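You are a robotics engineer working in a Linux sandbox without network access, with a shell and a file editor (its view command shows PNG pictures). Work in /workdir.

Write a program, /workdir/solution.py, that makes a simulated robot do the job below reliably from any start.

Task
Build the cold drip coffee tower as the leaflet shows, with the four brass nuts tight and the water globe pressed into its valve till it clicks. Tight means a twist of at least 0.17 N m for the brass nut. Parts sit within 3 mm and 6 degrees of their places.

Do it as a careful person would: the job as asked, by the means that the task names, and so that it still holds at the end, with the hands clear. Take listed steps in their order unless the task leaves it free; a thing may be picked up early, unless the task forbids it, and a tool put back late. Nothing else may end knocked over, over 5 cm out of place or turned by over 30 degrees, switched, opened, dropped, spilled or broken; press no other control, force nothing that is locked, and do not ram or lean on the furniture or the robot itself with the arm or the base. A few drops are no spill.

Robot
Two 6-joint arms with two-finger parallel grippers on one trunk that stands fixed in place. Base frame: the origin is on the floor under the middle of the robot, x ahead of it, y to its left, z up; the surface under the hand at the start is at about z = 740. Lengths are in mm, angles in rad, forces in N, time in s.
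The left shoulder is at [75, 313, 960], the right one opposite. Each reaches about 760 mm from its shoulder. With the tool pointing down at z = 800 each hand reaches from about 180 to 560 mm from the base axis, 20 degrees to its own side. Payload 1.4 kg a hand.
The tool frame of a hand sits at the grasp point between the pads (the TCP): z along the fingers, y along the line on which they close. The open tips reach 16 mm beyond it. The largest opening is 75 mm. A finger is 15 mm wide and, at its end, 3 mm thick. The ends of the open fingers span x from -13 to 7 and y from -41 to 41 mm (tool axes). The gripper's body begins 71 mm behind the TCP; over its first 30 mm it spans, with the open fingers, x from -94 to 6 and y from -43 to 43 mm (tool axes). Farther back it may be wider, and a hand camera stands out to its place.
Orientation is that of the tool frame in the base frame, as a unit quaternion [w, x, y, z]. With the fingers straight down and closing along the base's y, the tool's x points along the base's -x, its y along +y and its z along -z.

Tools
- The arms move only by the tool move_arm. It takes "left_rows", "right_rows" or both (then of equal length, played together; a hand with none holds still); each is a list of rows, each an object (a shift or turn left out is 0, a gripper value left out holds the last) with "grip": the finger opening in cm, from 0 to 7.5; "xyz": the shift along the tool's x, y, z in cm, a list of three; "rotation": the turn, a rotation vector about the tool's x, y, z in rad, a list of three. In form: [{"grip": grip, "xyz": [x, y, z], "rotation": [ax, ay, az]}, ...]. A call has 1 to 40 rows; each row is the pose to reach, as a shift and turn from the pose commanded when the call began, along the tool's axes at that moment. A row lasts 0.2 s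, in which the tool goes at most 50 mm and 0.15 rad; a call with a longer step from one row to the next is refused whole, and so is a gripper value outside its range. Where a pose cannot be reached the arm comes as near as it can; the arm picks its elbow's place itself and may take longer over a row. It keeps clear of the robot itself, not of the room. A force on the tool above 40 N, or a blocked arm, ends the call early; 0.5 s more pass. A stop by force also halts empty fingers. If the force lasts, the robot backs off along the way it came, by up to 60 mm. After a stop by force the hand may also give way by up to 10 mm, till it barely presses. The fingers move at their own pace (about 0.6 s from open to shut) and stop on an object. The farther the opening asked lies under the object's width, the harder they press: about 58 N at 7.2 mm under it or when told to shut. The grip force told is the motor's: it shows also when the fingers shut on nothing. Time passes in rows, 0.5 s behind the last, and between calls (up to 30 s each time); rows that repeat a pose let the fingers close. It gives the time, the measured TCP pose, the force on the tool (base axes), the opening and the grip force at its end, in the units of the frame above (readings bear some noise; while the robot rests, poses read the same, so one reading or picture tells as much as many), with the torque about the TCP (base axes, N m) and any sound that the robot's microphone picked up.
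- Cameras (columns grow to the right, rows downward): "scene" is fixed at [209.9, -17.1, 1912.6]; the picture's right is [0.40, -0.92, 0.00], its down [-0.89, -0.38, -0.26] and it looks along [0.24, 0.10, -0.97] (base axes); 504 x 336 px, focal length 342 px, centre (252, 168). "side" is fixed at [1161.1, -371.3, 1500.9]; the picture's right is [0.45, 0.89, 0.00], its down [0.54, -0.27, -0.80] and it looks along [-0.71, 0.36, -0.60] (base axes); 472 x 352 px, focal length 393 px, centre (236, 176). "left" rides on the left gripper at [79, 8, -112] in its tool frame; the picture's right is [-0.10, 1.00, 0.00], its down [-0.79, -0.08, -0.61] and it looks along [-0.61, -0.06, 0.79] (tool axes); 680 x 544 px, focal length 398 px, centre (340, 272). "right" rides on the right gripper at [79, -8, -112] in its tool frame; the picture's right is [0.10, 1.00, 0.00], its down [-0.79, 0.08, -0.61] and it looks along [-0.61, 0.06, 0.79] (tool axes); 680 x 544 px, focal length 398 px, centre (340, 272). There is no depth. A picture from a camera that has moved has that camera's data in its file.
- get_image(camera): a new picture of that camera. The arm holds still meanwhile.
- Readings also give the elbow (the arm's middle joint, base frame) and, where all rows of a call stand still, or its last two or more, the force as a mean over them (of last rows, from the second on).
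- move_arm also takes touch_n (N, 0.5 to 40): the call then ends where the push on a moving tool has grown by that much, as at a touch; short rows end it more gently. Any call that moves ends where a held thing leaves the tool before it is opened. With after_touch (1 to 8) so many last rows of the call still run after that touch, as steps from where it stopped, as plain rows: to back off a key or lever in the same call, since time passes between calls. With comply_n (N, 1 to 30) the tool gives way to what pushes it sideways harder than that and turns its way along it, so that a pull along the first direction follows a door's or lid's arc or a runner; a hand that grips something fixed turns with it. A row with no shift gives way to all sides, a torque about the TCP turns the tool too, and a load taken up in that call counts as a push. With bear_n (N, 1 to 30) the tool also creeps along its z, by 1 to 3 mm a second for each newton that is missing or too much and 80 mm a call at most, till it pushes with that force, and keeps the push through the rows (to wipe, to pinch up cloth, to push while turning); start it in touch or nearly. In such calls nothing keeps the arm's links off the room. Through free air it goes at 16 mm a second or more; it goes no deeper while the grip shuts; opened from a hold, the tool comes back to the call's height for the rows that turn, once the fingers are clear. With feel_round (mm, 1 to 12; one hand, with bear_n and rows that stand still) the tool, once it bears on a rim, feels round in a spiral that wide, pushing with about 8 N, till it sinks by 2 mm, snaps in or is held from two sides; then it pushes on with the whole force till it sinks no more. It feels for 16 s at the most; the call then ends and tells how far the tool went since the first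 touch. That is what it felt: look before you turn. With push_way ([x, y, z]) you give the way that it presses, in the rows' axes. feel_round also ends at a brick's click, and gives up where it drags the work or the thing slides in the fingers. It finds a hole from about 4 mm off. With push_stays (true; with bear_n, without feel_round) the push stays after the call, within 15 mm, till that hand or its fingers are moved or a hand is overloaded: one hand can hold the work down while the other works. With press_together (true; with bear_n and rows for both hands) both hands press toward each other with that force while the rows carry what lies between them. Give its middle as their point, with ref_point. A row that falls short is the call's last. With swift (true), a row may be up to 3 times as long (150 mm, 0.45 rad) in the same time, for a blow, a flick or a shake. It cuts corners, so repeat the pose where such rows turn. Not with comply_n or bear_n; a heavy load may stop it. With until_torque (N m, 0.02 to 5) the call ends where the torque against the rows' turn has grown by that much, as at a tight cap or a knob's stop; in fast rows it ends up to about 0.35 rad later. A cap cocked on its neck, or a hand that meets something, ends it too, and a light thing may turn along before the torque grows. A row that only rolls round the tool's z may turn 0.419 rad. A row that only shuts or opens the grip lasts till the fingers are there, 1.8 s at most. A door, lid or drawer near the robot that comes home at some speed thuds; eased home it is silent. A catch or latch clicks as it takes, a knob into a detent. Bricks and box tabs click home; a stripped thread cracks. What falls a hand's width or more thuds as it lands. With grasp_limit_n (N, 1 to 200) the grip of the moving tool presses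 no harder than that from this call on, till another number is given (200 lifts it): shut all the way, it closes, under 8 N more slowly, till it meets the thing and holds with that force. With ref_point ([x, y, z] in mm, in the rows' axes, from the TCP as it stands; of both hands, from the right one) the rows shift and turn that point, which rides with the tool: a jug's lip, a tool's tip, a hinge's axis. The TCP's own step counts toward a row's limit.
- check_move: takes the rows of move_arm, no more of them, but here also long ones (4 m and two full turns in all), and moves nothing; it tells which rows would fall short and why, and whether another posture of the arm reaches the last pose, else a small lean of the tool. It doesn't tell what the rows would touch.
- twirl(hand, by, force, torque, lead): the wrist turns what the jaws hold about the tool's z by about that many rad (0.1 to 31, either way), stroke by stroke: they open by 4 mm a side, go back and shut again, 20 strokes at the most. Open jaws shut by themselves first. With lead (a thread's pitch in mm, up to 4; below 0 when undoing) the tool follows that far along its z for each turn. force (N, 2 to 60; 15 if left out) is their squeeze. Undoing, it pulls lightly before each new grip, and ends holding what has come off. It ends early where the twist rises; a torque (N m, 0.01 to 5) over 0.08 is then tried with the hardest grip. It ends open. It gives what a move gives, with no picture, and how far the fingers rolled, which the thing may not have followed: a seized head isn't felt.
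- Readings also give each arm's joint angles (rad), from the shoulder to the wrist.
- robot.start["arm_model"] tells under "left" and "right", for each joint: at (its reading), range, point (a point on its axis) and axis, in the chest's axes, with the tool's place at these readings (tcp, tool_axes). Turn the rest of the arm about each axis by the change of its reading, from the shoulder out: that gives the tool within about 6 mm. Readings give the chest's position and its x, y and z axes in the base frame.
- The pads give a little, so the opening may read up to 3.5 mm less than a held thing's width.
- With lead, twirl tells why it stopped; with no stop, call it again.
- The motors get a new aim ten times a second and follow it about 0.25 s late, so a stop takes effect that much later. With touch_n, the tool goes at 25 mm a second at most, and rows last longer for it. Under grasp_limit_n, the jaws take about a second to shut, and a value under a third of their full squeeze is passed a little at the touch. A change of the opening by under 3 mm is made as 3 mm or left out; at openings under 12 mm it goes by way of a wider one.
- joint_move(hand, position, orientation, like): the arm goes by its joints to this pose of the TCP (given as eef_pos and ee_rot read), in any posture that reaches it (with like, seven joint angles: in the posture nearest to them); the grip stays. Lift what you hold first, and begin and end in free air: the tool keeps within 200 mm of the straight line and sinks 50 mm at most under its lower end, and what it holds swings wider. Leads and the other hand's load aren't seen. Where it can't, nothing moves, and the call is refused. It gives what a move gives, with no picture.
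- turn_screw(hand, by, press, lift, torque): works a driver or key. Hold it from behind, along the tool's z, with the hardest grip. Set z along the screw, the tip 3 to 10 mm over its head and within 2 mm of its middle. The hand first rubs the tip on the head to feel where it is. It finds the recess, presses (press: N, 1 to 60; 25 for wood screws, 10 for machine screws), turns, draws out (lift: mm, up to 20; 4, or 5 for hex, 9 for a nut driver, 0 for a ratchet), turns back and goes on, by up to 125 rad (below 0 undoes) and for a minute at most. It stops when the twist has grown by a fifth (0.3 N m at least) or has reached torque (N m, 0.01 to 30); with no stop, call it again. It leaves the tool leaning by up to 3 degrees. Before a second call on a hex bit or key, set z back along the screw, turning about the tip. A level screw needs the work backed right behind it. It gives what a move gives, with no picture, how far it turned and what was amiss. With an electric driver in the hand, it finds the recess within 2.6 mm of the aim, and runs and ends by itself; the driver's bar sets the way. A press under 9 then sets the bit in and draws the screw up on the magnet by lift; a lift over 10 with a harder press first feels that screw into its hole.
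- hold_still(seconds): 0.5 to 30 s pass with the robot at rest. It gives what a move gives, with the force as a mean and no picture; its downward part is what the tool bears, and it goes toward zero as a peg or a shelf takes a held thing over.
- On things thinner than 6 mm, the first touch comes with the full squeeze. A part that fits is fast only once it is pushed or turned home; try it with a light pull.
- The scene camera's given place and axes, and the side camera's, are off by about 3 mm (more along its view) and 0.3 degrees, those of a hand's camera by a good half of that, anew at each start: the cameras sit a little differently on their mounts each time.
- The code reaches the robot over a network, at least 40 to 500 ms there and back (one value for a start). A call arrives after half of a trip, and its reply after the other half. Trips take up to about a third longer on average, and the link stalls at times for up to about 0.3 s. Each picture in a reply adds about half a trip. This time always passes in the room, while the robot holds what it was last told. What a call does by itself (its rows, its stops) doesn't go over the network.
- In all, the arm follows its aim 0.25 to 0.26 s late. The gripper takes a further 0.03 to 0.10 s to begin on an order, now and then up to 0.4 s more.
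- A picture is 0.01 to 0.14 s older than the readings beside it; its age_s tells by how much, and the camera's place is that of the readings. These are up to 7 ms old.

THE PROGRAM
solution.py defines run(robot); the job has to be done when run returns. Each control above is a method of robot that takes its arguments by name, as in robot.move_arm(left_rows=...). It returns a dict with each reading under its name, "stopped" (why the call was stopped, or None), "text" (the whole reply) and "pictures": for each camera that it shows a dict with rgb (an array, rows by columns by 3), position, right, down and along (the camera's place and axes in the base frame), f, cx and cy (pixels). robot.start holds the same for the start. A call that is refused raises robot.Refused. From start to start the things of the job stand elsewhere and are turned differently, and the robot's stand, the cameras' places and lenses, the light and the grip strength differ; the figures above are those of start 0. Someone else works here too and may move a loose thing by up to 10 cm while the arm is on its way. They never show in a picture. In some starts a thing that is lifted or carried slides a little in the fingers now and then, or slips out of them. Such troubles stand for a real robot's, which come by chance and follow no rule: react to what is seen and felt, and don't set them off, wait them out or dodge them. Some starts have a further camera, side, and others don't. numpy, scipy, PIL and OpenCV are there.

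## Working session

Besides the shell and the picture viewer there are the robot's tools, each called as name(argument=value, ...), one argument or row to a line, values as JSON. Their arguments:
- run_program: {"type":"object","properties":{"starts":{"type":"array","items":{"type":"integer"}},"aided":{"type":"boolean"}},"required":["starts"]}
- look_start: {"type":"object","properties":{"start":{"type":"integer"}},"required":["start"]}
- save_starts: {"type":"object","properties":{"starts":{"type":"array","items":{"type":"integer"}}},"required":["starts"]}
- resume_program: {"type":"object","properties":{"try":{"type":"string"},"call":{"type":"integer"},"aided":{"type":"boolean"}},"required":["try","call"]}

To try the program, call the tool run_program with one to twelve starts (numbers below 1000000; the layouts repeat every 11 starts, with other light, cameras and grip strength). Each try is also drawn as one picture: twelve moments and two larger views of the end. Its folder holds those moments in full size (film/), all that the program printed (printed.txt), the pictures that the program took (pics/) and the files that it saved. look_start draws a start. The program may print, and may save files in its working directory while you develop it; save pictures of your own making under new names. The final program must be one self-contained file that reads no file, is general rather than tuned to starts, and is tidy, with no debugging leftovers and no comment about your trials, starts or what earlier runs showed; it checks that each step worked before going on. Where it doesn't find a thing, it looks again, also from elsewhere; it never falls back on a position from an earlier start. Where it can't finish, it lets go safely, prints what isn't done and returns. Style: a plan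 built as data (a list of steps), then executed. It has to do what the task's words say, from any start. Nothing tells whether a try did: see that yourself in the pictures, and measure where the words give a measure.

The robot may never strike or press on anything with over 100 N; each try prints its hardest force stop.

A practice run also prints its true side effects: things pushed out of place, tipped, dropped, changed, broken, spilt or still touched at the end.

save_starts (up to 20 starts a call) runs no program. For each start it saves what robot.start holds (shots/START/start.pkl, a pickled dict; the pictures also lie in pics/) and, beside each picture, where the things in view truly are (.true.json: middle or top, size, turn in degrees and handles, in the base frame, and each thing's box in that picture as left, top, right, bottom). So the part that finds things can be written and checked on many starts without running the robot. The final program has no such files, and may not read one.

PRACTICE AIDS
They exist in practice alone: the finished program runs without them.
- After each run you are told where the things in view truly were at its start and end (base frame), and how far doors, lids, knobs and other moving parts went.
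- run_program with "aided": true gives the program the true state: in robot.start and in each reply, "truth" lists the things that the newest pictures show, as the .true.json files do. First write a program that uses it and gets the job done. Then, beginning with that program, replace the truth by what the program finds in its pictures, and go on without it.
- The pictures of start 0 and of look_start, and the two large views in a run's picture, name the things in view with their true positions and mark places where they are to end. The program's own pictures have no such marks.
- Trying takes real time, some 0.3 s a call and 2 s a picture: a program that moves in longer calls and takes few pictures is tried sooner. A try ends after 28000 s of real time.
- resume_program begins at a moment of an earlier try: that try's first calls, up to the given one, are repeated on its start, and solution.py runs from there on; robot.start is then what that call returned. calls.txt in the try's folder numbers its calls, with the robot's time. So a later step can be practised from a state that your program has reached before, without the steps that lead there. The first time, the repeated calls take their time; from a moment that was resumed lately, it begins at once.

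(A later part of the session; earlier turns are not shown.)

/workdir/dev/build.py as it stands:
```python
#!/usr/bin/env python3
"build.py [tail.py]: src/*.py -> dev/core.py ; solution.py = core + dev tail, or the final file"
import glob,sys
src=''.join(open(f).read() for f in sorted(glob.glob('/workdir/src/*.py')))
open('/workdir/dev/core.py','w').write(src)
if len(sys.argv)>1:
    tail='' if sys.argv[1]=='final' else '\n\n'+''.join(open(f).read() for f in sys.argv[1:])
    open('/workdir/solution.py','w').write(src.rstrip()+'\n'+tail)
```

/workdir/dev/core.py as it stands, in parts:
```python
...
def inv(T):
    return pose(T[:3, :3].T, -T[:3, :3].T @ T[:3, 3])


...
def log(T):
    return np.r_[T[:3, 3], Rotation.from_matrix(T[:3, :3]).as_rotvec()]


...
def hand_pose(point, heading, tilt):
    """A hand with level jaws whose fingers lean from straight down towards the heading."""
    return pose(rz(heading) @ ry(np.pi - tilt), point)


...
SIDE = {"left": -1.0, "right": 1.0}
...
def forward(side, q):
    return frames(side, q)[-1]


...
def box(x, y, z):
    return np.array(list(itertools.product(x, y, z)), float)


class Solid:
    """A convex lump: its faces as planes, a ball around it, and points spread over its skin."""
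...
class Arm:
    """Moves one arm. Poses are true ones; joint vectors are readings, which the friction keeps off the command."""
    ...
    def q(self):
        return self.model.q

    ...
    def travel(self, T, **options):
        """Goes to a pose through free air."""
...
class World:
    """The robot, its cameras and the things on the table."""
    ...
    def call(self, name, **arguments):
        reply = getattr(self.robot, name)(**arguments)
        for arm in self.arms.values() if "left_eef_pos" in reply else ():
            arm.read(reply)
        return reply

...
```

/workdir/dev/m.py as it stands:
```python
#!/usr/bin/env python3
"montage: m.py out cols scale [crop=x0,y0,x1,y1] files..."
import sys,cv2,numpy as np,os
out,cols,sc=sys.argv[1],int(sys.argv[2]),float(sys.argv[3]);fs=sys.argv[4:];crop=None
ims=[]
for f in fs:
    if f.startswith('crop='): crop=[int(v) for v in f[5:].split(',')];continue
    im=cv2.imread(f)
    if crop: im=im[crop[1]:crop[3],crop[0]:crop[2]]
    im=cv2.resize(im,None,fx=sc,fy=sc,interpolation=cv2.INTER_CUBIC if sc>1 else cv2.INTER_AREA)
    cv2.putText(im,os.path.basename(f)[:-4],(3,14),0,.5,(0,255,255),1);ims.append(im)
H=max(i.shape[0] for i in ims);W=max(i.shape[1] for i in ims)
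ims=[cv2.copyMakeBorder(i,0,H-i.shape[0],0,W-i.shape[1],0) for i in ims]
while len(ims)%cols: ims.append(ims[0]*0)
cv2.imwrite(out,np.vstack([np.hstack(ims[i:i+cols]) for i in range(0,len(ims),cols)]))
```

run_program(
  starts=[0,1,2,3,4,5,6,7,8,9,10],
  aided=true,
)

```text
start 0: the program ran to its end; ended at 61 s after 44 calls; force stops 0; side effects: none; picture: runs/008_start0/film.png
truly, at the start (base frame, mm): stone tower base middle [507.0, 21.0, 754.0], turned -82.0 degrees; amber carafe middle [440.0, -147.0, 785.0], turned -102.0 degrees; dark pillar middle [390.0, 399.0, 825.0], turned -94.0 degrees; pale pillar middle [440.0, 396.0, 825.0], turned -94.0 degrees; dark pillar middle [386.0, 349.0, 825.0], turned -94.0 degrees; pale pillar middle [436.0, 346.0, 825.0], turned -94.0 degrees; dark pillar middle [383.0, 300.0, 825.0], turned -94.0 degrees; pale pillar middle [433.0, 296.0, 825.0], turned -94.0 degrees; dark pillar middle [379.0, 250.0, 825.0], turned -94.0 degrees; pale pillar middle [429.0, 246.0, 825.0], turned -94.0 degrees; tower shelf middle [635.0, 226.0, 746.0], turned -2.0 degrees; tower shelf middle [584.0, 385.0, 746.0], turned -7.0 degrees; glass grounds cup middle [659.0, -15.0, 796.0], turned -68.0 degrees; white filter disc middle [544.0, -144.0, 778.0], turned -71.0 degrees; brass drip valve middle [691.0, -90.0, 777.0], turned -68.0 degrees; globe lid middle [520.0, -346.0, 756.0], turned -79.0 degrees
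truly, at the end (base frame, mm): stone tower base middle [507.0, 22.0, 754.0], turned -82.0 degrees; amber carafe middle [440.0, -147.0, 785.0], turned -102.0 degrees; dark pillar middle [390.0, 399.0, 825.0], turned -94.0 degrees; pale pillar middle [440.0, 396.0, 825.0], turned -94.0 degrees; dark pillar middle [386.0, 349.0, 825.0], turned -94.0 degrees; pale pillar middle [436.0, 346.0, 825.0], turned -94.0 degrees; dark pillar middle [383.0, 300.0, 825.0], turned -94.0 degrees; pale pillar middle [433.0, 296.0, 825.0], turned -94.0 degrees; dark pillar middle [379.0, 250.0, 825.0], turned -94.0 degrees; pale pillar middle [429.0, 246.0, 825.0], turned -94.0 degrees; tower shelf middle [635.0, 226.0, 746.0], turned -2.0 degrees; tower shelf middle [584.0, 385.0, 746.0], turned -7.0 degrees; glass grounds cup middle [659.0, -15.0, 796.0], turned -68.0 degrees; white filter disc middle [544.0, -144.0, 778.0], turned -71.0 degrees; brass drip valve middle [691.0, -90.0, 777.0], turned -68.0 degrees; globe lid middle [520.0, -346.0, 756.0], turned -79.0 degrees
calls 44 clock 61.5 real 147

start 1: the program ran to its end; ended at 78 s after 44 calls; force stops 0; side effects: none; picture: runs/008_start1/film.png
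truly, at the start (base frame, mm): stone tower base middle [494.0, 31.0, 754.0], turned -87.0 degrees; amber carafe middle [507.0, -214.0, 785.0], turned -91.0 degrees; dark pillar middle [373.0, 373.0, 825.0], turned -91.0 degrees; pale pillar middle [423.0, 373.0, 825.0], turned -91.0 degrees; dark pillar middle [372.0, 323.0, 825.0], turned -91.0 degrees; pale pillar middle [422.0, 323.0, 825.0], turned -91.0 degrees; dark pillar middle [372.0, 273.0, 825.0], turned -91.0 degrees; pale pillar middle [422.0, 273.0, 825.0], turned -91.0 degrees; dark pillar middle [371.0, 223.0, 825.0], turned -91.0 degrees; pale pillar middle [421.0, 223.0, 825.0], turned -91.0 degrees; tower shelf middle [558.0, 213.0, 746.0], turned -5.0 degrees; tower shelf middle [567.0, 371.0, 746.0], turned -5.0 degrees; glass grounds cup middle [657.0, -65.0, 796.0], turned -77.0 degrees; white filter disc middle [420.0, -253.0, 778.0], turned -67.0 degrees; brass drip valve middle [675.0, -145.0, 777.0], turned -77.0 degrees; globe lid middle [382.0, -338.0, 756.0], turned -112.0 degrees
truly, at the end (base frame, mm): stone tower base middle [494.0, 31.0, 754.0], turned -87.0 degrees; amber carafe middle [507.0, -214.0, 785.0], turned -91.0 degrees; dark pillar middle [373.0, 373.0, 825.0], turned -91.0 degrees; pale pillar middle [423.0, 373.0, 825.0], turned -91.0 degrees; dark pillar middle [372.0, 323.0, 825.0], turned -91.0 degrees; pale pillar middle [422.0, 323.0, 825.0], turned -91.0 degrees; dark pillar middle [372.0, 273.0, 825.0], turned -91.0 degrees; pale pillar middle [422.0, 273.0, 825.0], turned -91.0 degrees; dark pillar middle [371.0, 223.0, 825.0], turned -91.0 degrees; pale pillar middle [421.0, 223.0, 825.0], turned -91.0 degrees; tower shelf middle [558.0, 213.0, 746.0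], turned -5.0 degrees; tower shelf middle [567.0, 371.0, 746.0], turned -5.0 degrees; glass grounds cup middle [657.0, -65.0, 796.0], turned -77.0 degrees; white filter disc middle [420.0, -253.0, 778.0], turned -67.0 degrees; brass drip valve middle [675.0, -145.0, 777.0], turned -77.0 degrees; globe lid middle [382.0, -338.0, 756.0], turned -112.0 degrees
calls 44 clock 78.0 real 180

start 2: the program ran to its end; ended at 44 s after 25 calls; force stops 0; side effects: none; picture: runs/008_start2/film.png
truly, at the start (base frame, mm): stone tower base middle [572.0, 33.0, 754.0], turned -72.0 degrees; amber carafe middle [452.0, -136.0, 785.0], turned -64.0 degrees; dark pillar middle [368.0, 349.0, 825.0], turned -96.0 degrees; pale pillar middle [418.0, 343.0, 825.0], turned -96.0 degrees; dark pillar middle [363.0, 299.0, 825.0], turned -96.0 degrees; pale pillar middle [412.0, 294.0, 825.0], turned -96.0 degrees; dark pillar middle [357.0, 250.0, 825.0], turned -96.0 degrees; pale pillar middle [407.0, 244.0, 825.0], turned -96.0 degrees; dark pillar middle [351.0, 200.0, 825.0], turned -96.0 degrees; pale pillar middle [401.0, 194.0, 825.0], turned -96.0 degrees; tower shelf middle [551.0, 217.0, 746.0], turned 3.0 degrees; tower shelf middle [578.0, 390.0, 746.0], turned 7.0 degrees; glass grounds cup middle [591.0, -188.0, 796.0], turned -82.0 degrees; white filter disc middle [450.0, -243.0, 778.0], turned -66.0 degrees; brass drip valve middle [602.0, -269.0, 777.0], turned -82.0 degrees; globe lid middle [485.0, -367.0, 756.0], turned -74.0 degrees
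truly, at the end (base frame, mm): stone tower base middle [572.0, 33.0, 754.0], turned -72.0 degrees; amber carafe middle [452.0, -136.0, 785.0], turned -64.0 degrees; dark pillar middle [368.0, 349.0, 825.0], turned -96.0 degrees; pale pillar middle [418.0, 343.0, 825.0], turned -96.0 degrees; dark pillar middle [363.0, 299.0, 825.0], turned -96.0 degrees; pale pillar middle [412.0, 294.0, 825.0], turned -96.0 degrees; dark pillar middle [357.0, 250.0, 825.0], turned -96.0 degrees; pale pillar middle [407.0, 244.0, 825.0], turned -96.0 degrees; dark pillar middle [351.0, 200.0, 825.0], turned -96.0 degrees; pale pillar middle [401.0, 194.0, 825.0], turned -96.0 degrees; tower shelf middle [551.0, 217.0, 746.0], turned 3.0 degrees; tower shelf middle [578.0, 390.0, 746.0], turned 7.0 degrees; glass grounds cup middle [591.0, -188.0, 796.0], turned -82.0 degrees; white filter disc middle [450.0, -243.0, 778.0], turned -66.0 degrees; brass drip valve middle [602.0, -269.0, 777.0], turned -82.0 degrees; globe lid middle [485.0, -367.0, 756.0], turned -74.0 degrees
Traceback (most recent call last):
  File "solution.py", line 809, in travel
    way, qs = self.route(self.reach(T)), []
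                         ~~~~~~~~~~^^^
  File "solution.py", line 803, in reach
    raise Trouble(f"a place is beyond the {self.side} arm")
<run_path>.Trouble: a place is beyond the right arm
calls 25 clock 44.2 real 101

start 3: the program ran to its end; ended at 39 s after 25 calls; force stops 0; side effects: none; picture: runs/008_start3/film.png
truly, at the start (base frame, mm): stone tower base middle [563.0, 30.0, 754.0], turned -116.0 degrees; amber carafe middle [432.0, -150.0, 785.0], turned -93.0 degrees; dark pillar middle [362.0, 344.0, 825.0], turned -80.0 degrees; pale pillar middle [411.0, 352.0, 825.0], turned -80.0 degrees; dark pillar middle [370.0, 294.0, 825.0], turned -80.0 degrees; pale pillar middle [420.0, 303.0, 825.0], turned -80.0 degrees; dark pillar middle [379.0, 245.0, 825.0], turned -80.0 degrees; pale pillar middle [428.0, 253.0, 825.0], turned -80.0 degrees; dark pillar middle [387.0, 196.0, 825.0], turned -80.0 degrees; pale pillar middle [436.0, 204.0, 825.0], turned -80.0 degrees; tower shelf middle [605.0, 223.0, 746.0], turned 1.0 degrees; tower shelf middle [625.0, 371.0, 746.0], turned 4.0 degrees; glass grounds cup middle [541.0, -195.0, 796.0], turned -84.0 degrees; white filter disc middle [445.0, -264.0, 778.0], turned -100.0 degrees; brass drip valve middle [549.0, -276.0, 777.0], turned -84.0 degrees; globe lid middle [445.0, -361.0, 756.0], turned -84.0 degrees
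truly, at the end (base frame, mm): stone tower base middle [563.0, 30.0, 754.0], turned -116.0 degrees; amber carafe middle [432.0, -150.0, 785.0], turned -93.0 degrees; dark pillar middle [362.0, 344.0, 825.0], turned -80.0 degrees; pale pillar middle [411.0, 352.0, 825.0], turned -80.0 degrees; dark pillar middle [370.0, 294.0, 825.0], turned -80.0 degrees; pale pillar middle [420.0, 303.0, 825.0], turned -80.0 degrees; dark pillar middle [379.0, 245.0, 825.0], turned -80.0 degrees; pale pillar middle [428.0, 253.0, 825.0], turned -80.0 degrees; dark pillar middle [387.0, 196.0, 825.0], turned -80.0 degrees; pale pillar middle [436.0, 204.0, 825.0], turned -80.0 degrees; tower shelf middle [605.0, 223.0, 746.0], turned 1.0 degrees; tower shelf middle [625.0, 371.0, 746.0], turned 4.0 degrees; glass grounds cup middle [541.0, -195.0, 796.0], turned -84.0 degrees; white filter disc middle [445.0, -264.0, 778.0], turned -100.0 degrees; brass drip valve middle [549.0, -276.0, 777.0], turned -84.0 degrees; globe lid middle [445.0, -361.0, 756.0], turned -84.0 degrees
Traceback (most recent call last):
  File "solution.py", line 809, in travel
    way, qs = self.route(self.reach(T)), []
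                         ~~~~~~~~~~^^^
  File "solution.py", line 803, in reach
    raise Trouble(f"a place is beyond the {self.side} arm")
<run_path>.Trouble: a place is beyond the right arm
calls 25 clock 38.9 real 85

start 4: the program ran to its end; ended at 76 s after 44 calls; force stops 0; side effects: none; picture: runs/008_start4/film.png
truly, at the start (base frame, mm): stone tower base middle [522.0, 19.0, 754.0], turned -106.0 degrees; amber carafe middle [388.0, -139.0, 785.0], turned -95.0 degrees; dark pillar middle [397.0, 405.0, 825.0], turned -96.0 degrees; pale pillar middle [447.0, 400.0, 825.0], turned -96.0 degrees; dark pillar middle [392.0, 355.0, 825.0], turned -96.0 degrees; pale pillar middle [442.0, 350.0, 825.0], turned -96.0 degrees; dark pillar middle [387.0, 305.0, 825.0], turned -96.0 degrees; pale pillar middle [437.0, 300.0, 825.0], turned -96.0 degrees; dark pillar middle [382.0, 255.0, 825.0], turned -96.0 degrees; pale pillar middle [432.0, 251.0, 825.0], turned -96.0 degrees; tower shelf middle [598.0, 202.0, 746.0], turned 0.0 degrees; tower shelf middle [589.0, 396.0, 746.0], turned -2.0 degrees; glass grounds cup middle [545.0, -156.0, 796.0], turned -91.0 degrees; white filter disc middle [393.0, -250.0, 778.0], turned -81.0 degrees; brass drip valve middle [544.0, -238.0, 777.0], turned -91.0 degrees; globe lid middle [407.0, -337.0, 756.0], turned -69.0 degrees
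truly, at the end (base frame, mm): stone tower base middle [522.0, 19.0, 754.0], turned -106.0 degrees; amber carafe middle [388.0, -139.0, 785.0], turned -95.0 degrees; dark pillar middle [397.0, 405.0, 825.0], turned -96.0 degrees; pale pillar middle [447.0, 400.0, 825.0], turned -96.0 degrees; dark pillar middle [392.0, 355.0, 825.0], turned -96.0 degrees; pale pillar middle [442.0, 350.0, 825.0], turned -96.0 degrees; dark pillar middle [387.0, 305.0, 825.0], turned -96.0 degrees; pale pillar middle [437.0, 300.0, 825.0], turned -96.0 degrees; dark pillar middle [382.0, 255.0, 825.0], turned -96.0 degrees; pale pillar middle [432.0, 251.0, 825.0], turned -96.0 degrees; tower shelf middle [598.0, 202.0, 746.0], turned 0.0 degrees; tower shelf middle [589.0, 396.0, 746.0], turned -2.0 degrees; glass grounds cup middle [545.0, -156.0, 796.0], turned -91.0 degrees; white filter disc middle [393.0, -250.0, 778.0], turned -81.0 degrees; brass drip valve middle [544.0, -238.0, 777.0], turned -91.0 degrees; globe lid middle [407.0, -337.0, 756.0], turned -69.0 degrees
calls 44 clock 75.9 real 182

start 5: the program ran to its end; ended at 36 s after 25 calls; force stops 0; side effects: none; picture: runs/008_start5/film.png
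truly, at the start (base frame, mm): stone tower base middle [506.0, 78.0, 754.0], turned -107.0 degrees; amber carafe middle [513.0, -141.0, 785.0], turned -94.0 degrees; dark pillar middle [372.0, 389.0, 825.0], turned -97.0 degrees; pale pillar middle [422.0, 383.0, 825.0], turned -97.0 degrees; dark pillar middle [366.0, 339.0, 825.0], turned -97.0 degrees; pale pillar middle [416.0, 334.0, 825.0], turned -97.0 degrees; dark pillar middle [360.0, 290.0, 825.0], turned -97.0 degrees; pale pillar middle [410.0, 284.0, 825.0], turned -97.0 degrees; dark pillar middle [355.0, 240.0, 825.0], turned -97.0 degrees; pale pillar middle [404.0, 234.0, 825.0], turned -97.0 degrees; tower shelf middle [565.0, 262.0, 746.0], turned 3.0 degrees; tower shelf middle [600.0, 415.0, 746.0], turned -1.0 degrees; glass grounds cup middle [689.0, -29.0, 796.0], turned -90.0 degrees; white filter disc middle [396.0, -144.0, 778.0], turned -123.0 degrees; brass drip valve middle [689.0, -111.0, 777.0], turned -90.0 degrees; globe lid middle [504.0, -276.0, 756.0], turned -83.0 degrees
truly, at the end (base frame, mm): stone tower base middle [506.0, 78.0, 754.0], turned -107.0 degrees; amber carafe middle [513.0, -141.0, 785.0], turned -94.0 degrees; dark pillar middle [372.0, 389.0, 825.0], turned -97.0 degrees; pale pillar middle [422.0, 383.0, 825.0], turned -97.0 degrees; dark pillar middle [366.0, 339.0, 825.0], turned -97.0 degrees; pale pillar middle [416.0, 334.0, 825.0], turned -97.0 degrees; dark pillar middle [360.0, 290.0, 825.0], turned -97.0 degrees; pale pillar middle [410.0, 284.0, 825.0], turned -97.0 degrees; dark pillar middle [355.0, 240.0, 825.0], turned -97.0 degrees; pale pillar middle [404.0, 234.0, 825.0], turned -97.0 degrees; tower shelf middle [565.0, 262.0,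 746.0], turned 3.0 degrees; tower shelf middle [600.0, 415.0, 746.0], turned -1.0 degrees; glass grounds cup middle [689.0, -29.0, 796.0], turned -90.0 degrees; white filter disc middle [396.0, -144.0, 778.0], turned -123.0 degrees; brass drip valve middle [689.0, -111.0, 777.0], turned -90.0 degrees; globe lid middle [504.0, -276.0, 756.0], turned -83.0 degrees
Traceback (most recent call last):
  File "solution.py", line 809, in travel
    way, qs = self.route(self.reach(T)), []
                         ~~~~~~~~~~^^^
  File "solution.py", line 803, in reach
    raise Trouble(f"a place is beyond the {self.side} arm")
<run_path>.Trouble: a place is beyond the right arm
calls 25 clock 36.2 real 81

start 6: the program ran to its end; ended at 80 s after 44 calls; force stops 0; side effects: none; picture: runs/008_start6/film.png
truly, at the start (base frame, mm): stone tower base middle [494.0, 19.0, 754.0], turned -83.0 degrees; amber carafe middle [404.0, -143.0, 785.0], turned -79.0 degrees; dark pillar middle [331.0, 345.0, 825.0], turned -86.0 degrees; pale pillar middle [380.0, 348.0, 825.0], turned -86.0 degrees; dark pillar middle [334.0, 295.0, 825.0], turned -86.0 degrees; pale pillar middle [384.0, 298.0, 825.0], turned -86.0 degrees; dark pillar middle [338.0, 245.0, 825.0], turned -86.0 degrees; pale pillar middle [388.0, 249.0, 825.0], turned -86.0 degrees; dark pillar middle [342.0, 195.0, 825.0], turned -86.0 degrees; pale pillar middle [392.0, 199.0, 825.0], turned -86.0 degrees; tower shelf middle [562.0, 205.0, 746.0], turned 6.0 degrees; tower shelf middle [522.0, 362.0, 746.0], turned -5.0 degrees; glass grounds cup middle [600.0, -169.0, 796.0], turned -60.0 degrees; white filter disc middle [480.0, -245.0, 778.0], turned -89.0 degrees; brass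 drip valve middle [640.0, -240.0, 777.0], turned -60.0 degrees; globe lid middle [488.0, -374.0, 756.0], turned -122.0 degrees
truly, at the end (base frame, mm): stone tower base middle [494.0, 19.0, 754.0], turned -83.0 degrees; amber carafe middle [404.0, -143.0, 785.0], turned -79.0 degrees; dark pillar middle [331.0, 345.0, 825.0], turned -86.0 degrees; pale pillar middle [380.0, 348.0, 825.0], turned -86.0 degrees; dark pillar middle [334.0, 295.0, 825.0], turned -86.0 degrees; pale pillar middle [384.0, 298.0, 825.0], turned -86.0 degrees; dark pillar middle [338.0, 245.0, 825.0], turned -86.0 degrees; pale pillar middle [388.0, 249.0, 825.0], turned -86.0 degrees; dark pillar middle [342.0, 195.0, 825.0], turned -86.0 degrees; pale pillar middle [392.0, 199.0, 825.0], turned -86.0 degrees; tower shelf middle [562.0, 205.0, 746.0], turned 6.0 degrees; tower shelf middle [522.0, 362.0, 746.0], turned -5.0 degrees; glass grounds cup middle [600.0, -169.0, 796.0], turned -60.0 degrees; white filter disc middle [480.0, -245.0, 778.0], turned -89.0 degrees; brass drip valve middle [640.0, -240.0, 777.0], turned -60.0 degrees; globe lid middle [488.0, -374.0, 756.0], turned -122.0 degrees
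calls 44 clock 80.2 real 199

start 7: the program ran to its end; ended at 74 s after 44 calls; force stops 0; side effects: none; picture: runs/008_start7/film.png
truly, at the start (base frame, mm): stone tower base middle [505.0, 37.0, 754.0], turned -79.0 degrees; amber carafe middle [449.0, -140.0, 785.0], turned -93.0 degrees; dark pillar middle [345.0, 347.0, 825.0], turned -89.0 degrees; pale pillar middle [395.0, 348.0, 825.0], turned -89.0 degrees; dark pillar middle [346.0, 297.0, 825.0], turned -89.0 degrees; pale pillar middle [396.0, 298.0, 825.0], turned -89.0 degrees; dark pillar middle [347.0, 247.0, 825.0], turned -89.0 degrees; pale pillar middle [397.0, 248.0, 825.0], turned -89.0 degrees; dark pillar middle [348.0, 197.0, 825.0], turned -89.0 degrees; pale pillar middle [398.0, 198.0, 825.0], turned -89.0 degrees; tower shelf middle [573.0, 222.0, 746.0], turned -5.0 degrees; tower shelf middle [564.0, 381.0, 746.0], turned -3.0 degrees; glass grounds cup middle [651.0, -120.0, 796.0], turned -98.0 degrees; white filter disc middle [525.0, -236.0, 778.0], turned -129.0 degrees; brass drip valve middle [640.0, -201.0, 777.0], turned -98.0 degrees; globe lid middle [462.0, -371.0, 756.0], turned -66.0 degrees
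truly, at the end (base frame, mm): stone tower base middle [505.0, 37.0, 754.0], turned -79.0 degrees; amber carafe middle [449.0, -140.0, 785.0], turned -93.0 degrees; dark pillar middle [345.0, 347.0, 825.0], turned -89.0 degrees; pale pillar middle [395.0, 348.0, 825.0], turned -89.0 degrees; dark pillar middle [346.0, 297.0, 825.0], turned -89.0 degrees; pale pillar middle [396.0, 298.0, 825.0], turned -89.0 degrees; dark pillar middle [347.0, 247.0, 825.0], turned -89.0 degrees; pale pillar middle [397.0, 248.0, 825.0], turned -89.0 degrees; dark pillar middle [348.0, 197.0, 825.0], turned -89.0 degrees; pale pillar middle [398.0, 198.0, 825.0], turned -89.0 degrees; tower shelf middle [573.0, 222.0, 746.0], turned -5.0 degrees; tower shelf middle [564.0, 381.0, 746.0], turned -3.0 degrees; glass grounds cup middle [651.0, -120.0, 796.0], turned -98.0 degrees; white filter disc middle [525.0, -236.0, 778.0], turned -129.0 degrees; brass drip valve middle [640.0, -201.0, 777.0], turned -98.0 degrees; globe lid middle [462.0, -371.0, 756.0], turned -66.0 degrees
calls 44 clock 74.2 real 189

start 8: the program ran to its end; ended at 44 s after 25 calls; force stops 0; side effects: none; picture: runs/008_start8/film.png
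truly, at the start (base frame, mm): stone tower base middle [676.0, 12.0, 754.0], turned -65.0 degrees; amber carafe middle [520.0, -128.0, 785.0], turned -85.0 degrees; dark pillar middle [433.0, 353.0, 825.0], turned -79.0 degrees; pale pillar middle [482.0, 363.0, 825.0], turned -79.0 degrees; dark pillar middle [443.0, 304.0, 825.0], turned -79.0 degrees; pale pillar middle [492.0, 313.0, 825.0], turned -79.0 degrees; dark pillar middle [452.0, 255.0, 825.0], turned -79.0 degrees; pale pillar middle [501.0, 264.0, 825.0], turned -79.0 degrees; dark pillar middle [462.0, 206.0, 825.0], turned -79.0 degrees; pale pillar middle [511.0, 215.0, 825.0], turned -79.0 degrees; tower shelf middle [637.0, 224.0, 746.0], turned -2.0 degrees; tower shelf middle [689.0, 403.0, 746.0], turned -1.0 degrees; glass grounds cup middle [730.0, -162.0, 796.0], turned -63.0 degrees; white filter disc middle [446.0, -232.0, 778.0], turned -116.0 degrees; brass drip valve middle [768.0, -235.0, 777.0], turned -63.0 degrees; globe lid middle [473.0, -327.0, 756.0], turned -84.0 degrees
truly, at the end (base frame, mm): stone tower base middle [676.0, 12.0, 754.0], turned -65.0 degrees; amber carafe middle [520.0, -128.0, 785.0], turned -85.0 degrees; dark pillar middle [433.0, 353.0, 825.0], turned -79.0 degrees; pale pillar middle [482.0, 363.0, 825.0], turned -79.0 degrees; dark pillar middle [443.0, 304.0, 825.0], turned -79.0 degrees; pale pillar middle [492.0, 313.0, 825.0], turned -79.0 degrees; dark pillar middle [452.0, 255.0, 825.0], turned -79.0 degrees; pale pillar middle [501.0, 264.0, 825.0], turned -79.0 degrees; dark pillar middle [462.0, 206.0, 825.0], turned -79.0 degrees; pale pillar middle [511.0, 215.0, 825.0], turned -79.0 degrees; tower shelf middle [637.0, 224.0,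 746.0], turned -2.0 degrees; tower shelf middle [689.0, 403.0, 746.0], turned -1.0 degrees; glass grounds cup middle [730.0, -162.0, 796.0], turned -63.0 degrees; white filter disc middle [446.0, -232.0, 778.0], turned -116.0 degrees; brass drip valve middle [768.0, -235.0, 777.0], turned -63.0 degrees; globe lid middle [473.0, -327.0, 756.0], turned -84.0 degrees
Traceback (most recent call last):
  File "solution.py", line 809, in travel
    way, qs = self.route(self.reach(T)), []
                         ~~~~~~~~~~^^^
  File "solution.py", line 803, in reach
    raise Trouble(f"a place is beyond the {self.side} arm")
<run_path>.Trouble: a place is beyond the right arm
calls 25 clock 43.5 real 99

start 9: the program ran to its end; ended at 47 s after 25 calls; force stops 0; side effects: none; picture: runs/008_start9/film.png
truly, at the start (base frame, mm): stone tower base middle [568.0, 28.0, 754.0], turned -109.0 degrees; amber carafe middle [519.0, -220.0, 785.0], turned -60.0 degrees; dark pillar middle [343.0, 332.0, 825.0], turned -72.0 degrees; pale pillar middle [390.0, 347.0, 825.0], turned -72.0 degrees; dark pillar middle [358.0, 284.0, 825.0], turned -72.0 degrees; pale pillar middle [405.0, 299.0, 825.0], turned -72.0 degrees; dark pillar middle [373.0, 236.0, 825.0], turned -72.0 degrees; pale pillar middle [420.0, 251.0, 825.0], turned -72.0 degrees; dark pillar middle [388.0, 189.0, 825.0], turned -72.0 degrees; pale pillar middle [435.0, 204.0, 825.0], turned -72.0 degrees; tower shelf middle [577.0, 221.0, 746.0], turned 8.0 degrees; tower shelf middle [578.0, 408.0, 746.0], turned -11.0 degrees; glass grounds cup middle [663.0, -157.0, 796.0], turned -97.0 degrees; white filter disc middle [412.0, -224.0, 778.0], turned -121.0 degrees; brass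 drip valve middle [654.0, -238.0, 777.0], turned -97.0 degrees; globe lid middle [421.0, -345.0, 756.0], turned -97.0 degrees
truly, at the end (base frame, mm): stone tower base middle [568.0, 28.0, 754.0], turned -109.0 degrees; amber carafe middle [519.0, -220.0, 785.0], turned -60.0 degrees; dark pillar middle [343.0, 332.0, 825.0], turned -72.0 degrees; pale pillar middle [390.0, 347.0, 825.0], turned -72.0 degrees; dark pillar middle [358.0, 284.0, 825.0], turned -72.0 degrees; pale pillar middle [405.0, 299.0, 825.0], turned -72.0 degrees; dark pillar middle [373.0, 236.0, 825.0], turned -72.0 degrees; pale pillar middle [420.0, 251.0, 825.0], turned -72.0 degrees; dark pillar middle [388.0, 189.0, 825.0], turned -72.0 degrees; pale pillar middle [435.0, 204.0, 825.0], turned -72.0 degrees; tower shelf middle [577.0, 221.0, 746.0], turned 8.0 degrees; tower shelf middle [578.0, 408.0, 746.0], turned -11.0 degrees; glass grounds cup middle [663.0, -157.0, 796.0], turned -97.0 degrees; white filter disc middle [412.0, -224.0, 778.0], turned -121.0 degrees; brass drip valve middle [654.0, -238.0, 777.0], turned -97.0 degrees; globe lid middle [421.0, -345.0, 756.0], turned -97.0 degrees
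Traceback (most recent call last):
  File "solution.py", line 809, in travel
    way, qs = self.route(self.reach(T)), []
                         ~~~~~~~~~~^^^
  File "solution.py", line 803, in reach
    raise Trouble(f"a place is beyond the {self.side} arm")
<run_path>.Trouble: a place is beyond the right arm
calls 25 clock 47.0 real 102

start 10: the program ran to its end; ended at 44 s after 25 calls; force stops 0; side effects: none; picture: runs/008_start10/film.png
truly, at the start (base frame, mm): stone tower base middle [570.0, 10.0, 754.0], turned -106.0 degrees; amber carafe middle [403.0, -146.0, 785.0], turned -81.0 degrees; dark pillar middle [393.0, 384.0, 825.0], turned -112.0 degrees; pale pillar middle [439.0, 365.0, 825.0], turned -112.0 degrees; dark pillar middle [374.0, 337.0, 825.0], turned -112.0 degrees; pale pillar middle [421.0, 319.0, 825.0], turned -112.0 degrees; dark pillar middle [355.0, 291.0, 825.0], turned -112.0 degrees; pale pillar middle [402.0, 272.0, 825.0], turned -112.0 degrees; dark pillar middle [337.0, 245.0, 825.0], turned -112.0 degrees; pale pillar middle [383.0, 226.0, 825.0], turned -112.0 degrees; tower shelf middle [626.0, 206.0, 746.0], turned 4.0 degrees; tower shelf middle [596.0, 390.0, 746.0], turned -10.0 degrees; glass grounds cup middle [603.0, -176.0, 796.0], turned -78.0 degrees; white filter disc middle [393.0, -252.0, 778.0], turned -90.0 degrees; brass drip valve middle [620.0, -256.0, 777.0], turned -78.0 degrees; globe lid middle [496.0, -246.0, 756.0], turned -78.0 degrees
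truly, at the end (base frame, mm): stone tower base middle [570.0, 10.0, 754.0], turned -106.0 degrees; amber carafe middle [403.0, -146.0, 785.0], turned -81.0 degrees; dark pillar middle [393.0, 384.0, 825.0], turned -112.0 degrees; pale pillar middle [439.0, 365.0, 825.0], turned -112.0 degrees; dark pillar middle [374.0, 337.0, 825.0], turned -112.0 degrees; pale pillar middle [421.0, 319.0, 825.0], turned -112.0 degrees; dark pillar middle [355.0, 291.0, 825.0], turned -112.0 degrees; pale pillar middle [402.0, 272.0, 825.0], turned -112.0 degrees; dark pillar middle [337.0, 245.0, 825.0], turned -112.0 degrees; pale pillar middle [383.0, 226.0, 825.0], turned -112.0 degrees; tower shelf middle [626.0, 206.0, 746.0], turned 4.0 degrees; tower shelf middle [596.0, 390.0, 746.0], turned -10.0 degrees; glass grounds cup middle [603.0, -176.0, 796.0], turned -78.0 degrees; white filter disc middle [393.0, -252.0, 778.0], turned -90.0 degrees; brass drip valve middle [620.0, -256.0, 777.0], turned -78.0 degrees; globe lid middle [496.0, -246.0, 756.0], turned -78.0 degrees
Traceback (most recent call last):
  File "solution.py", line 809, in travel
    way, qs = self.route(self.reach(T)), []
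                         ~~~~~~~~~~^^^
  File "solution.py", line 803, in reach
    raise Trouble(f"a place is beyond the {self.side} arm")
<run_path>.Trouble: a place is beyond the right arm
calls 25 clock 44.2 real 97
```

```bash
cd /workdir; cat runs/008_start0/out.txt | cut -c1-190 | sed 's/  */ /g'; grep -h -A1 press runs/008_start4/out.txt | cut -c1-190| sed 's/  */ /g'; python3 dev/m.py v/a.png 3 1.2 runs/008_start{0,2,3,5,8,10}/pics/00[1-9]_scene.png
```

```text
travel 13.6 err [-1.25 0.8 -1.72] dq [ 1.26 2.74 0.98 1.61 -2.55 8.92] cmd-q [ 3.74 11.26 -12.98 -8.59 8.55 0.67] F [-3.5 -4.4 -2.7] M [ 0. -0.01 0.1 ]
line0 14.5 err [ 1.27 -1.19 -1.19] dq [-3.42 2.9 0.07 -1.15 0.82 0.09] cmd-q [ -2.58 -13.86 9.27 -7.12 7.22 -6.09] F [4.2 3.3 2.2] M [ 0.02 0.09 -0.02]
line1 15.5 err [-0.6 -0.52 -2.27] dq [ 0.49 5.11 -1.49 5.51 0.78 -2.83] cmd-q [ 3.5 -18.4 -11.29 4.49 6.6 5.29] F [ 0.9 -0.4 -2.6] M [ 0.05 -0.03 0.04]
line2 16.5 err [-0.49 -0.56 -2.03] dq [-0.53 0.81 5.29 -1.93 -0.79 -0.1 ] cmd-q [ 4.13 11. -16.88 7.52 7.55 4.82] F [-7.8 -6.3 -5.1] M [ 0.03 -0.1 0.07]
line0 17.4 err [1.02 1.41 0.88] dq [ 0.67 4.9 -9.35 2.33 -0.3 1.63] cmd-q [ 3.36 6.1 -6.47 4.8 7.69 3.17] F [-3.7 -4.3 -2.2] M [ 0.06 -0.04 0.06]
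again 18.4 err [ 2.11 -0. 1.29] dq [-2.68 3.95 -9.33 2.32 -0.53 -4.31] cmd-q [ -0.59 -21.33 18.61 -9.67 8.22 -1.77] F [ 3.3 2.6 -0.1] M [ 0.04 0.02 -0.01]
wait 20.9 err [ 2. -0.03 1.29] dq [-2.59 3.52 -8.74 2.16 -0.56 -4.3 ] cmd-q [ -0.67 -20.9 18.02 -9.51 8.25 -1.78] F [2.7 1.8 0.5] M [ 0.06 0.04 -0.01]
line1 21.9 err [-1.22 -0.23 -0.36] dq [ 0.9 -3.22 5.25 -0.7 -1.08 0.21] cmd-q [ -1.57 -17.32 11.5 -8.81 -4.44 3.29] F [4.5 3.6 2.6] M [-0.03 0.05 0. ]
line2 22.9 err [-0.57 -0.02 1.54] dq [ 2.58 -7.05 5.89 -4.65 4.84 -0.77] cmd-q [ 0.92 18.21 6.66 -4.24 2.79 4.09] F [-0.1 -0.9 1.6] M [-0.04 0.05 0.06]
line0 23.9 err [-0.42 0.24 -2.72] dq [ 1.57 2.32 6.4 -5.48 1.85 0.81] cmd-q [ -2.69 14.48 -14.74 10.75 -6.51 -3.44] F [-2.9 -3.1 -1.7] M [ 0.05 -0.07 -0.03]
line1 24.8 err [ 0.12 0.03 -2.06] dq [ 0.38 3.02 2.96 -3.18 1.38 -0.01] cmd-q [ -2.76 11.92 -16.42 12.84 -7.52 -3.43] F [-4.8 -3.7 -2.9] M [ 0.02 -0.08 -0.02]
again 25.8 err [0.39 0.38 1.08] dq [-1.1 2.27 -7.48 5.28 -3.81 -1.95] cmd-q [ -1.66 -20.23 -8.34 6.92 -3.43 -1.47] F [-1.1 -1. -3.5] M [ 0. -0.05 -0.05]
wait 28.4 err [0.47 0.46 1.4 ] dq [-1.08 1.89 -7.86 5.12 -3.81 -1.95] cmd-q [ -1.68 -19.86 -7.97 7.08 -3.43 -1.48] F [-0.3 0.9 -2.4] M [-0.01 -0.05 -0.05]
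line2 29.5 err [0.21 0.62 1.31] dq [ 0.84 2.1 -7.8 5.06 0.05 -1.39] cmd-q [ 0.59 -21.88 -2.04 2.92 3.71 5.33] F [ 0.4 -1.6 -2.1] M [ 0.05 -0.04 0.03]
line0 30.5 err [0.57 0.44 4.04] dq [ 0.14 -3.08 -8.89 4.47 0.42 -0.97] cmd-q [ -1.95 -18.37 16.73 -9.64 3.29 6.02] F [4.3 3.5 1.5] M [0.01 0.04 0.03]
line1 31.5 err [-1.84 -0.82 -1.51] dq [ 0.82 -5.27 11.87 -3.34 -1.38 -0.21] cmd-q [ -2.74 17.79 -15.48 7.27 -2.81 -1.62] F [-4.1 -2.7 -1.4] M [-0.01 -0.01 -0.02]
line2 32.4 err [ 0.26 0.42 -1.75] dq [-0.09 4.39 -0.39 -0.82 0.14 4.93] cmd-q [ -2.49 12.35 -12.72 7.42 -3.23 -6.59] F [-3.9 -4. -2.4] M [ 0.03 -0.06 -0.06]
again 33.4 err [0.31 0.2 1. ] dq [-0.23 -0.41 -2.47 0.54 0.2 1.91] cmd-q [ -2.26 -18.58 -10.24 6.72 -3.43 -7.51] F [2.5 3.2 0.2] M [ 0.02 0. -0.04]
wait 35.9 err [0.29 0.1 1.25] dq [-0.33 -1.14 -2.29 0.57 0.23 1.9 ] cmd-q [ -2.16 -17.85 -10.43 6.68 -3.46 -7.5 ] F [ 1.9 2. -0.5] M [-0.04 0.02 -0.06]
[[ -2.51 -18.66 -10.75 -8.75 -3.2 -7.13]
 [ 0.76 13.23 14.95 6.82 3.72 5.83]]
[<<run_path>.Body object at 0x7fea9c176ea0>]
[<<run_path>.Body object at 0x7fea9c176ea0>]
above 46.3 err [-3.58 -1.75 4.99] dq [ 2.99 -13.55 -0.15 27.68 7.3 6.16] cmd-q [ -1.05 20.48 12.71 -21.18 -2.47 2.69] F [2.8 1.6 5.4] M [0.03 0.04 0.08]
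press 0 47.5 err [-3.61 -1.83 4.57] dq [ 2.92 -13.42 1.58 25.39 7.33 6.15] cmd-q [ -0.98 35.7 16.31 -39.58 -2.5 2.7 ] F [1.8 1.1 7.9] M [-0.09 0.13 0.05]
 Jz [ 0. -529.76 -317.52 -86.84 -1.02 0.33] None
press -5 48.6 err [-3.58 -1.81 4.14] dq [ 2.92 -12.49 1.63 24.45 7.33 6.15] cmd-q [ -0.98 44.66 19.05 -51.31 -2.5 2.7 ] F [-0.8 -1.4 8.9] M [-0.09 0.13 0.06]
 Jz [ 0. -529.76 -317.52 -86.84 -1.02 0.33] None
press -10 49.8 err [-1.97 -0.82 3.75] dq [ 1.93 -10.94 3.05 13.11 5.01 6.23] cmd-q [ 0.01 53.23 19.96 -52.43 -0.19 2.62] F [-1.8 -2.1 10.5] M [-0.15 0.16 0.03]
 Jz [ 0. -529.76 -317.52 -86.84 -1.02 0.33] None
press -15 51.0 err [-0.77 0.02 3.44] dq [ 1.9 -9.06 2.7 5.84 5.02 6.23] cmd-q [ 0.04 61.7 22.23 -57.42 -0.2 2.62] F [-5.7 -3.8 11.6] M [-0.13 0.18 0. ]
 Jz [ 0. -529.76 -317.52 -86.84 -1.02 0.33] None
press -20 52.1 err [-0.1 0.5 3.2] dq [ 1.89 -8.15 3.15 0.9 5.03 6.23] cmd-q [ 0.05 71.34 23.26 -64.53 -0.2 2.62] F [-5.5 -4.8 13.1] M [-0.17 0.22 0.04]
 Jz [ 0. -529.76 -317.52 -86.84 -1.02 0.33] None
press -30 53.3 err [2.59 2.08 2.26] dq [ 1.41 -3.78 3.12 -15.89 5.17 6.19] cmd-q [ 0.53 88.74 24.99 -71.19 -0.35 2.66] F [-7.1 -4.4 16.9] M [-0.18 0.17 0.03]
 Jz [ 0. -529.76 -317.52 -86.84 -1.02 0.33] None
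press -40 54.5 err [5.83 3.94 1.86] dq [ 0.77 0.21 2.54 -34.39 5.36 6.14] cmd-q [ 1.17 107.34 25.56 -75.28 -0.54 2.71] F [-9.3 -6.7 18.6] M [-0.22 0.23 0.02]
 Jz [ 0. -529.76 -317.52 -86.84 -1.02 0.33] None
press -30 55.7 err [6.49 4.32 2.33] dq [ 0.64 -0.2 2.49 -37.29 5.4 6.13] cmd-q [ 1.3 85.15 25.62 -49.79 -0.58 2.72] F [-6. -4.7 15.1] M [-0.13 0.12 -0.02]
 Jz [ 0. -529.76 -317.52 -86.84 -1.02 0.33] None
press -15 56.8 err [6.4 4.63 3.53] dq [ 1.14 -2.57 2.17 -35.41 5.25 6.17] cmd-q [ 0.8 55.21 22.76 -16.17 -0.43 2.68] F [-1. 0.4 9.4] M [-0.09 0.05 -0.02]
 Jz [ 0. -529.76 -317.52 -86.84 -1.02 0.33] None
press 0 58.0 err [6.31 4.35 4.56] dq [ 0.86 -4.77 1.6 -31.83 5.34 6.15] cmd-q [ 1.08 27.05 16.29 17.64 -0.52 2.7 ] F [-1.2 -1.2 5.5] M [ 0.02 -0.03 -0.02]
 Jz [ 0. -529.76 -317.52 -86.84 -1.02 0.33] None
press 20 59.2 err [4.72 2.76 5.5 ] dq [ 0.08 -6.98 -2.12 -15.03 4.96 6.25] cmd-q [ 1.86 -7.97 4.57 53.52 -0.15 2.6 ] F [-0.8 -1.4 -1. ] M [ 0.1 -0.13 0.02]
 Jz [ 0. -529.76 -317.52 -86.84 -1.02 0.33] None
press 0 59.5 err [-0.16 1.1 4.15] dq [ 1.76 -8.67 0.39 4.12 0.35 1.93] cmd-q [ 2.94 25.21 7.89 -15.67 8.32 6.53] F [ 0.3 -0.9 4.6] M [-0.06 0.13 0.04]
 Jz [ 0. -542.99 -324.86 -90.31 -4.48 0.84] None
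press -5 61.0 err [0.9 1.83 3.75] dq [ 1.77 -6.9 0.38 -2.8 0.35 1.93] cmd-q [ 2.93 32.75 11.29 -21.45 8.33 6.53] F [-0.5 -2.4 5.3] M [-0.03 0.13 0.03]
 Jz [ 0. -542.99 -324.86 -90.31 -4.48 0.84] None
press -10 62.4 err [1.84 2.54 3.34] dq [ 1.85 -5.81 1.9 -10.89 0.32 1.94] cmd-q [ 2.85 41.21 12.7 -25.84 8.36 6.52] F [-1. -0.5 6.4] M [-0.07 0.17 0.1 ]
 Jz [ 0. -542.99 -324.86 -90.31 -4.48 0.84] None
press -15 63.8 err [3.16 3.47 3.1 ] dq [ 1.89 -4.35 2.5 -19.9 0.32 1.93] cmd-q [ 2.81 49.54 14.58 -29.11 8.36 6.52] F [-0.9 -2.1 8. ] M [-0.07 0.19 0.06]
 Jz [ 0. -542.99 -324.86 -90.31 -4.48 0.84] None
press -20 65.2 err [4.51 4.3 2.66] dq [ 1.76 -3.05 4.49 -30.64 0.35 1.93] cmd-q [ 2.94 58.26 14.61 -30.41 8.33 6.53] F [-2.1 -2.2 9.8] M [-0.13 0.19 0.03]
 Jz [ 0. -542.99 -324.86 -90.31 -4.48 0.84] None
press -30 66.6 err [7.67 6.4 1.97] dq [ 1.68 1.66 3.88 -50.09 0.38 1.92] cmd-q [ 3.02 74.27 17.93 -34.39 8.3 6.54] F [-5.5 -3.9 12.1] M [-0.12 0.14 0.03]
 Jz [ 0. -542.99 -324.86 -90.31 -4.48 0.84] None
press -40 68.0 err [11.2 8.94 1.25] dq [ 1.84 7.35 2.5 -71.79 0.33 1.93] cmd-q [ 2.86 90.19 20.23 -35.22 8.35 6.52] F [-7. -5.7 14.2] M [-0.13 0.19 0.05]
 Jz [ 0. -542.99 -324.86 -90.31 -4.48 0.84] None
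press -30 69.4 err [11.25 9.05 2.23] dq [ 1.94 5.34 2.57 -70.72 0.3 1.93] cmd-q [ 2.76 70.6 19.24 -13.76 8.38 6.52] F [-4. -3.3 11.1] M [-0.08 0.13 0.05]
 Jz [ 0. -542.99 -324.86 -90.31 -4.48 0.84] None
press -15 70.8 err [11.41 9.05 3.28] dq [ 1.8 3.47 1.97 -68.94 0.34 1.92] cmd-q [ 2.9 41.72 15.11 19.94 8.34 6.53] F [-0.9 -1.6 6.7] M [ 0.02 -0.02 0.06]
 Jz [ 0. -542.99 -324.86 -90.31 -4.48 0.84] None
press 0 72.1 err [11.64 9.02 4.2 ] dq [ 1.55 2.24 0.56 -66.69 0.41 1.9 ] cmd-q [ 3.14 14.3 7.72 55.14 8.27 6.54] F [ 1. -0.4 1.5] M [ 0.06 -0.09 0.05]
 Jz [ 0. -542.99 -324.86 -90.31 -4.48 0.84] None
press 20 73.5 err [1.93 2.39 5.2 ] dq [ 1.57 -7. -4.59 -0.73 0.41 1.9 ] cmd-q [ 3.12 -11.21 -5.32 42.13 8.27 6.54] F [ 0.2 -1.6 -1.6] M [ 0.1 -0.11 0.05]
 Jz [ 0. -542.99 -324.86 -90.31 -4.48 0.84] None
```

View /workdir/v/a.png

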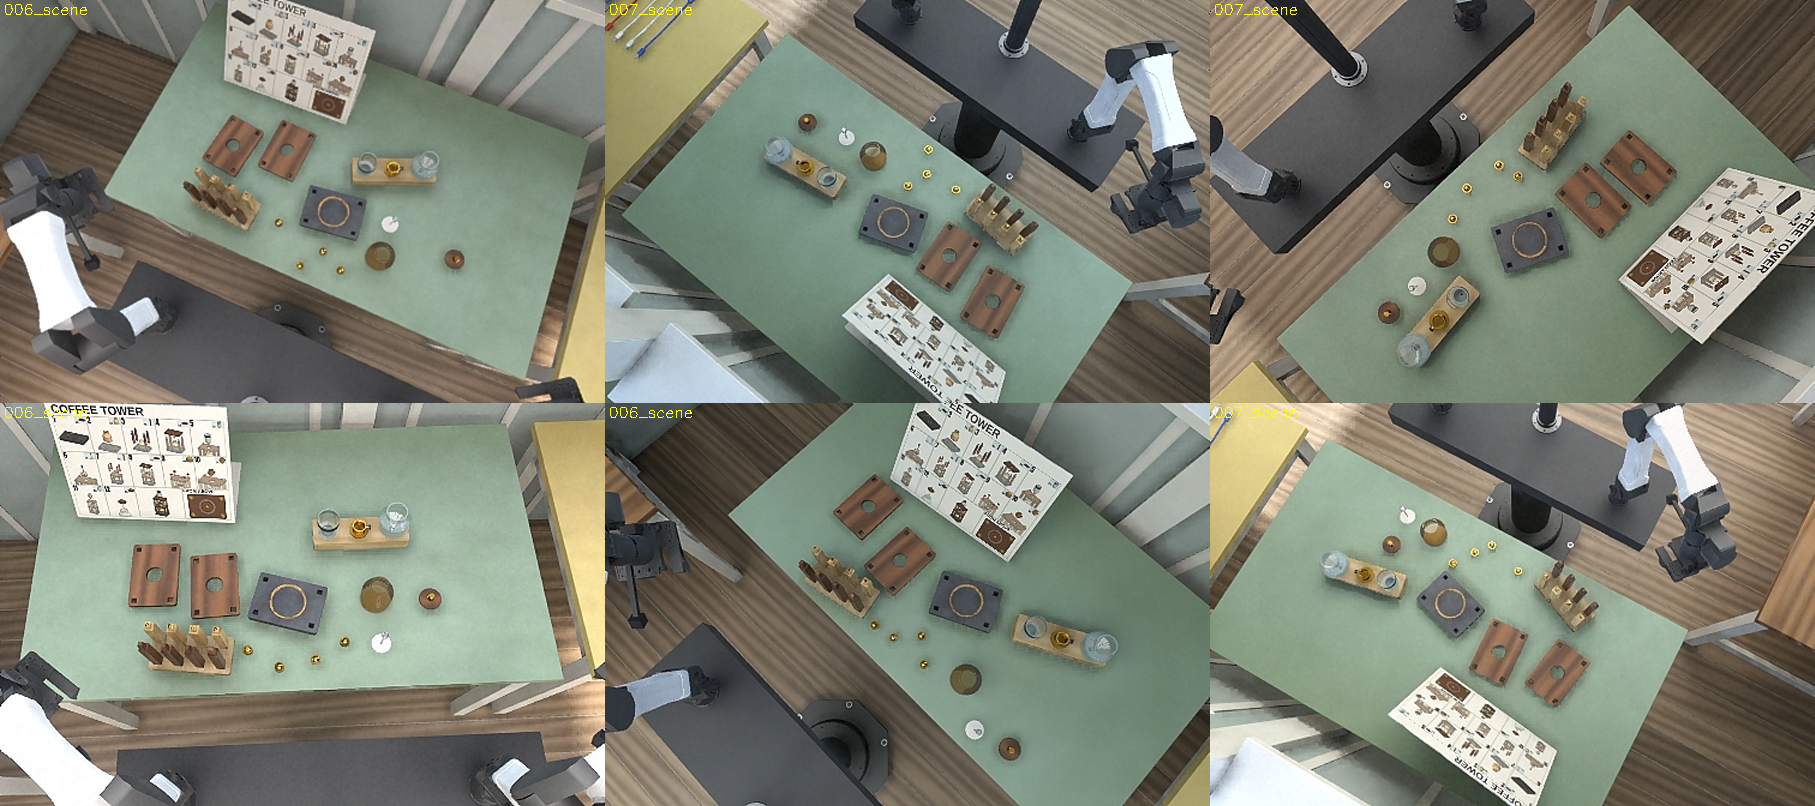

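```bash
cd /workdir && cat > dev/x2.py <<'EOF'
@guarded
def run(robot):
    w = World(robot); rng = np.random.default_rng(2)
    w.furniture.append((Solid(box((290, 1000), (-600, 600), (700, 915))), np.eye(4)))
    Q = {}
    for h, arm in w.arms.items():
        arm.travel(hand_pose((480, -SIDE[h] * 200, 1000), SIDE[h] * 0.3, 0.7)); Q[h] = arm.command.copy()
    F = Arm.FRICTION; D = []
    def both(cmds):
        rows = {}
        for h, arm in w.arms.items():
            back = inv(forward(h, arm.command))
            rows[h + '_rows'] = [{"xyz": (x[:3] / 10).tolist(), "rotation": x[3:].tolist()} for x in (log(back @ forward(h, q)) for q in cmds[h])]
        before = {h: (a.command.copy(), a.q.copy()) for h, a in w.arms.items()}
        r = w.call('move_arm', **rows)
        for h, arm in w.arms.items():
            arm.command = cmds[h][-1]
            D.append(dict(h=h, kind=kind, cmds=np.array(cmds[h]), before=before[h], q=arm.q.copy(), F=arm.force, M=arm.torque, s=S[h]))
    cum = lambda v: np.cumsum(v[::-1])[::-1]
    P = {'c8': [8] * 6, 'c4': [4] * 12, 'c15': [15] * 4, 'dec': [16, 14, 10, 6, 3, 1], 'c2': [10, 10] + [2] * 14}
    for rep in range(10):
        for kind in list(P) + ['dith', 'dith2']:
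            S = {h: rng.choice([-1, 1], 6) for h in SIDE}; cmds = {}
            for h in SIDE:
                t = Q[h] + rng.normal(size=6) * 0.008; s = S[h]
                if kind == 'dith': cmds[h] = [t + s * F * a * (-1) ** i for i, a in enumerate(np.linspace(3.2, 1, 14))] + [t]
                elif kind == 'dith2': cmds[h] = [t + s * F * a * (-1) ** i for i, a in enumerate(np.linspace(2.6, .8, 7))] + [t]
                else:
                    way = np.r_[cum(np.array(P[kind])), 0] / 1000; k = np.maximum(F / 0.012, 0.6)
                    cmds[h] = [(w.arms[h].command + t - s * k * way[0]) / 2] + [t - s * k * way[0]] + [t - s * k * a for a in way] + [t]
            both(cmds)
    pickle.dump(D, open('D.pkl', 'wb'))
EOF
python3 dev/build.py dev/common.py dev/x2.py
```

```text
(no output)
```

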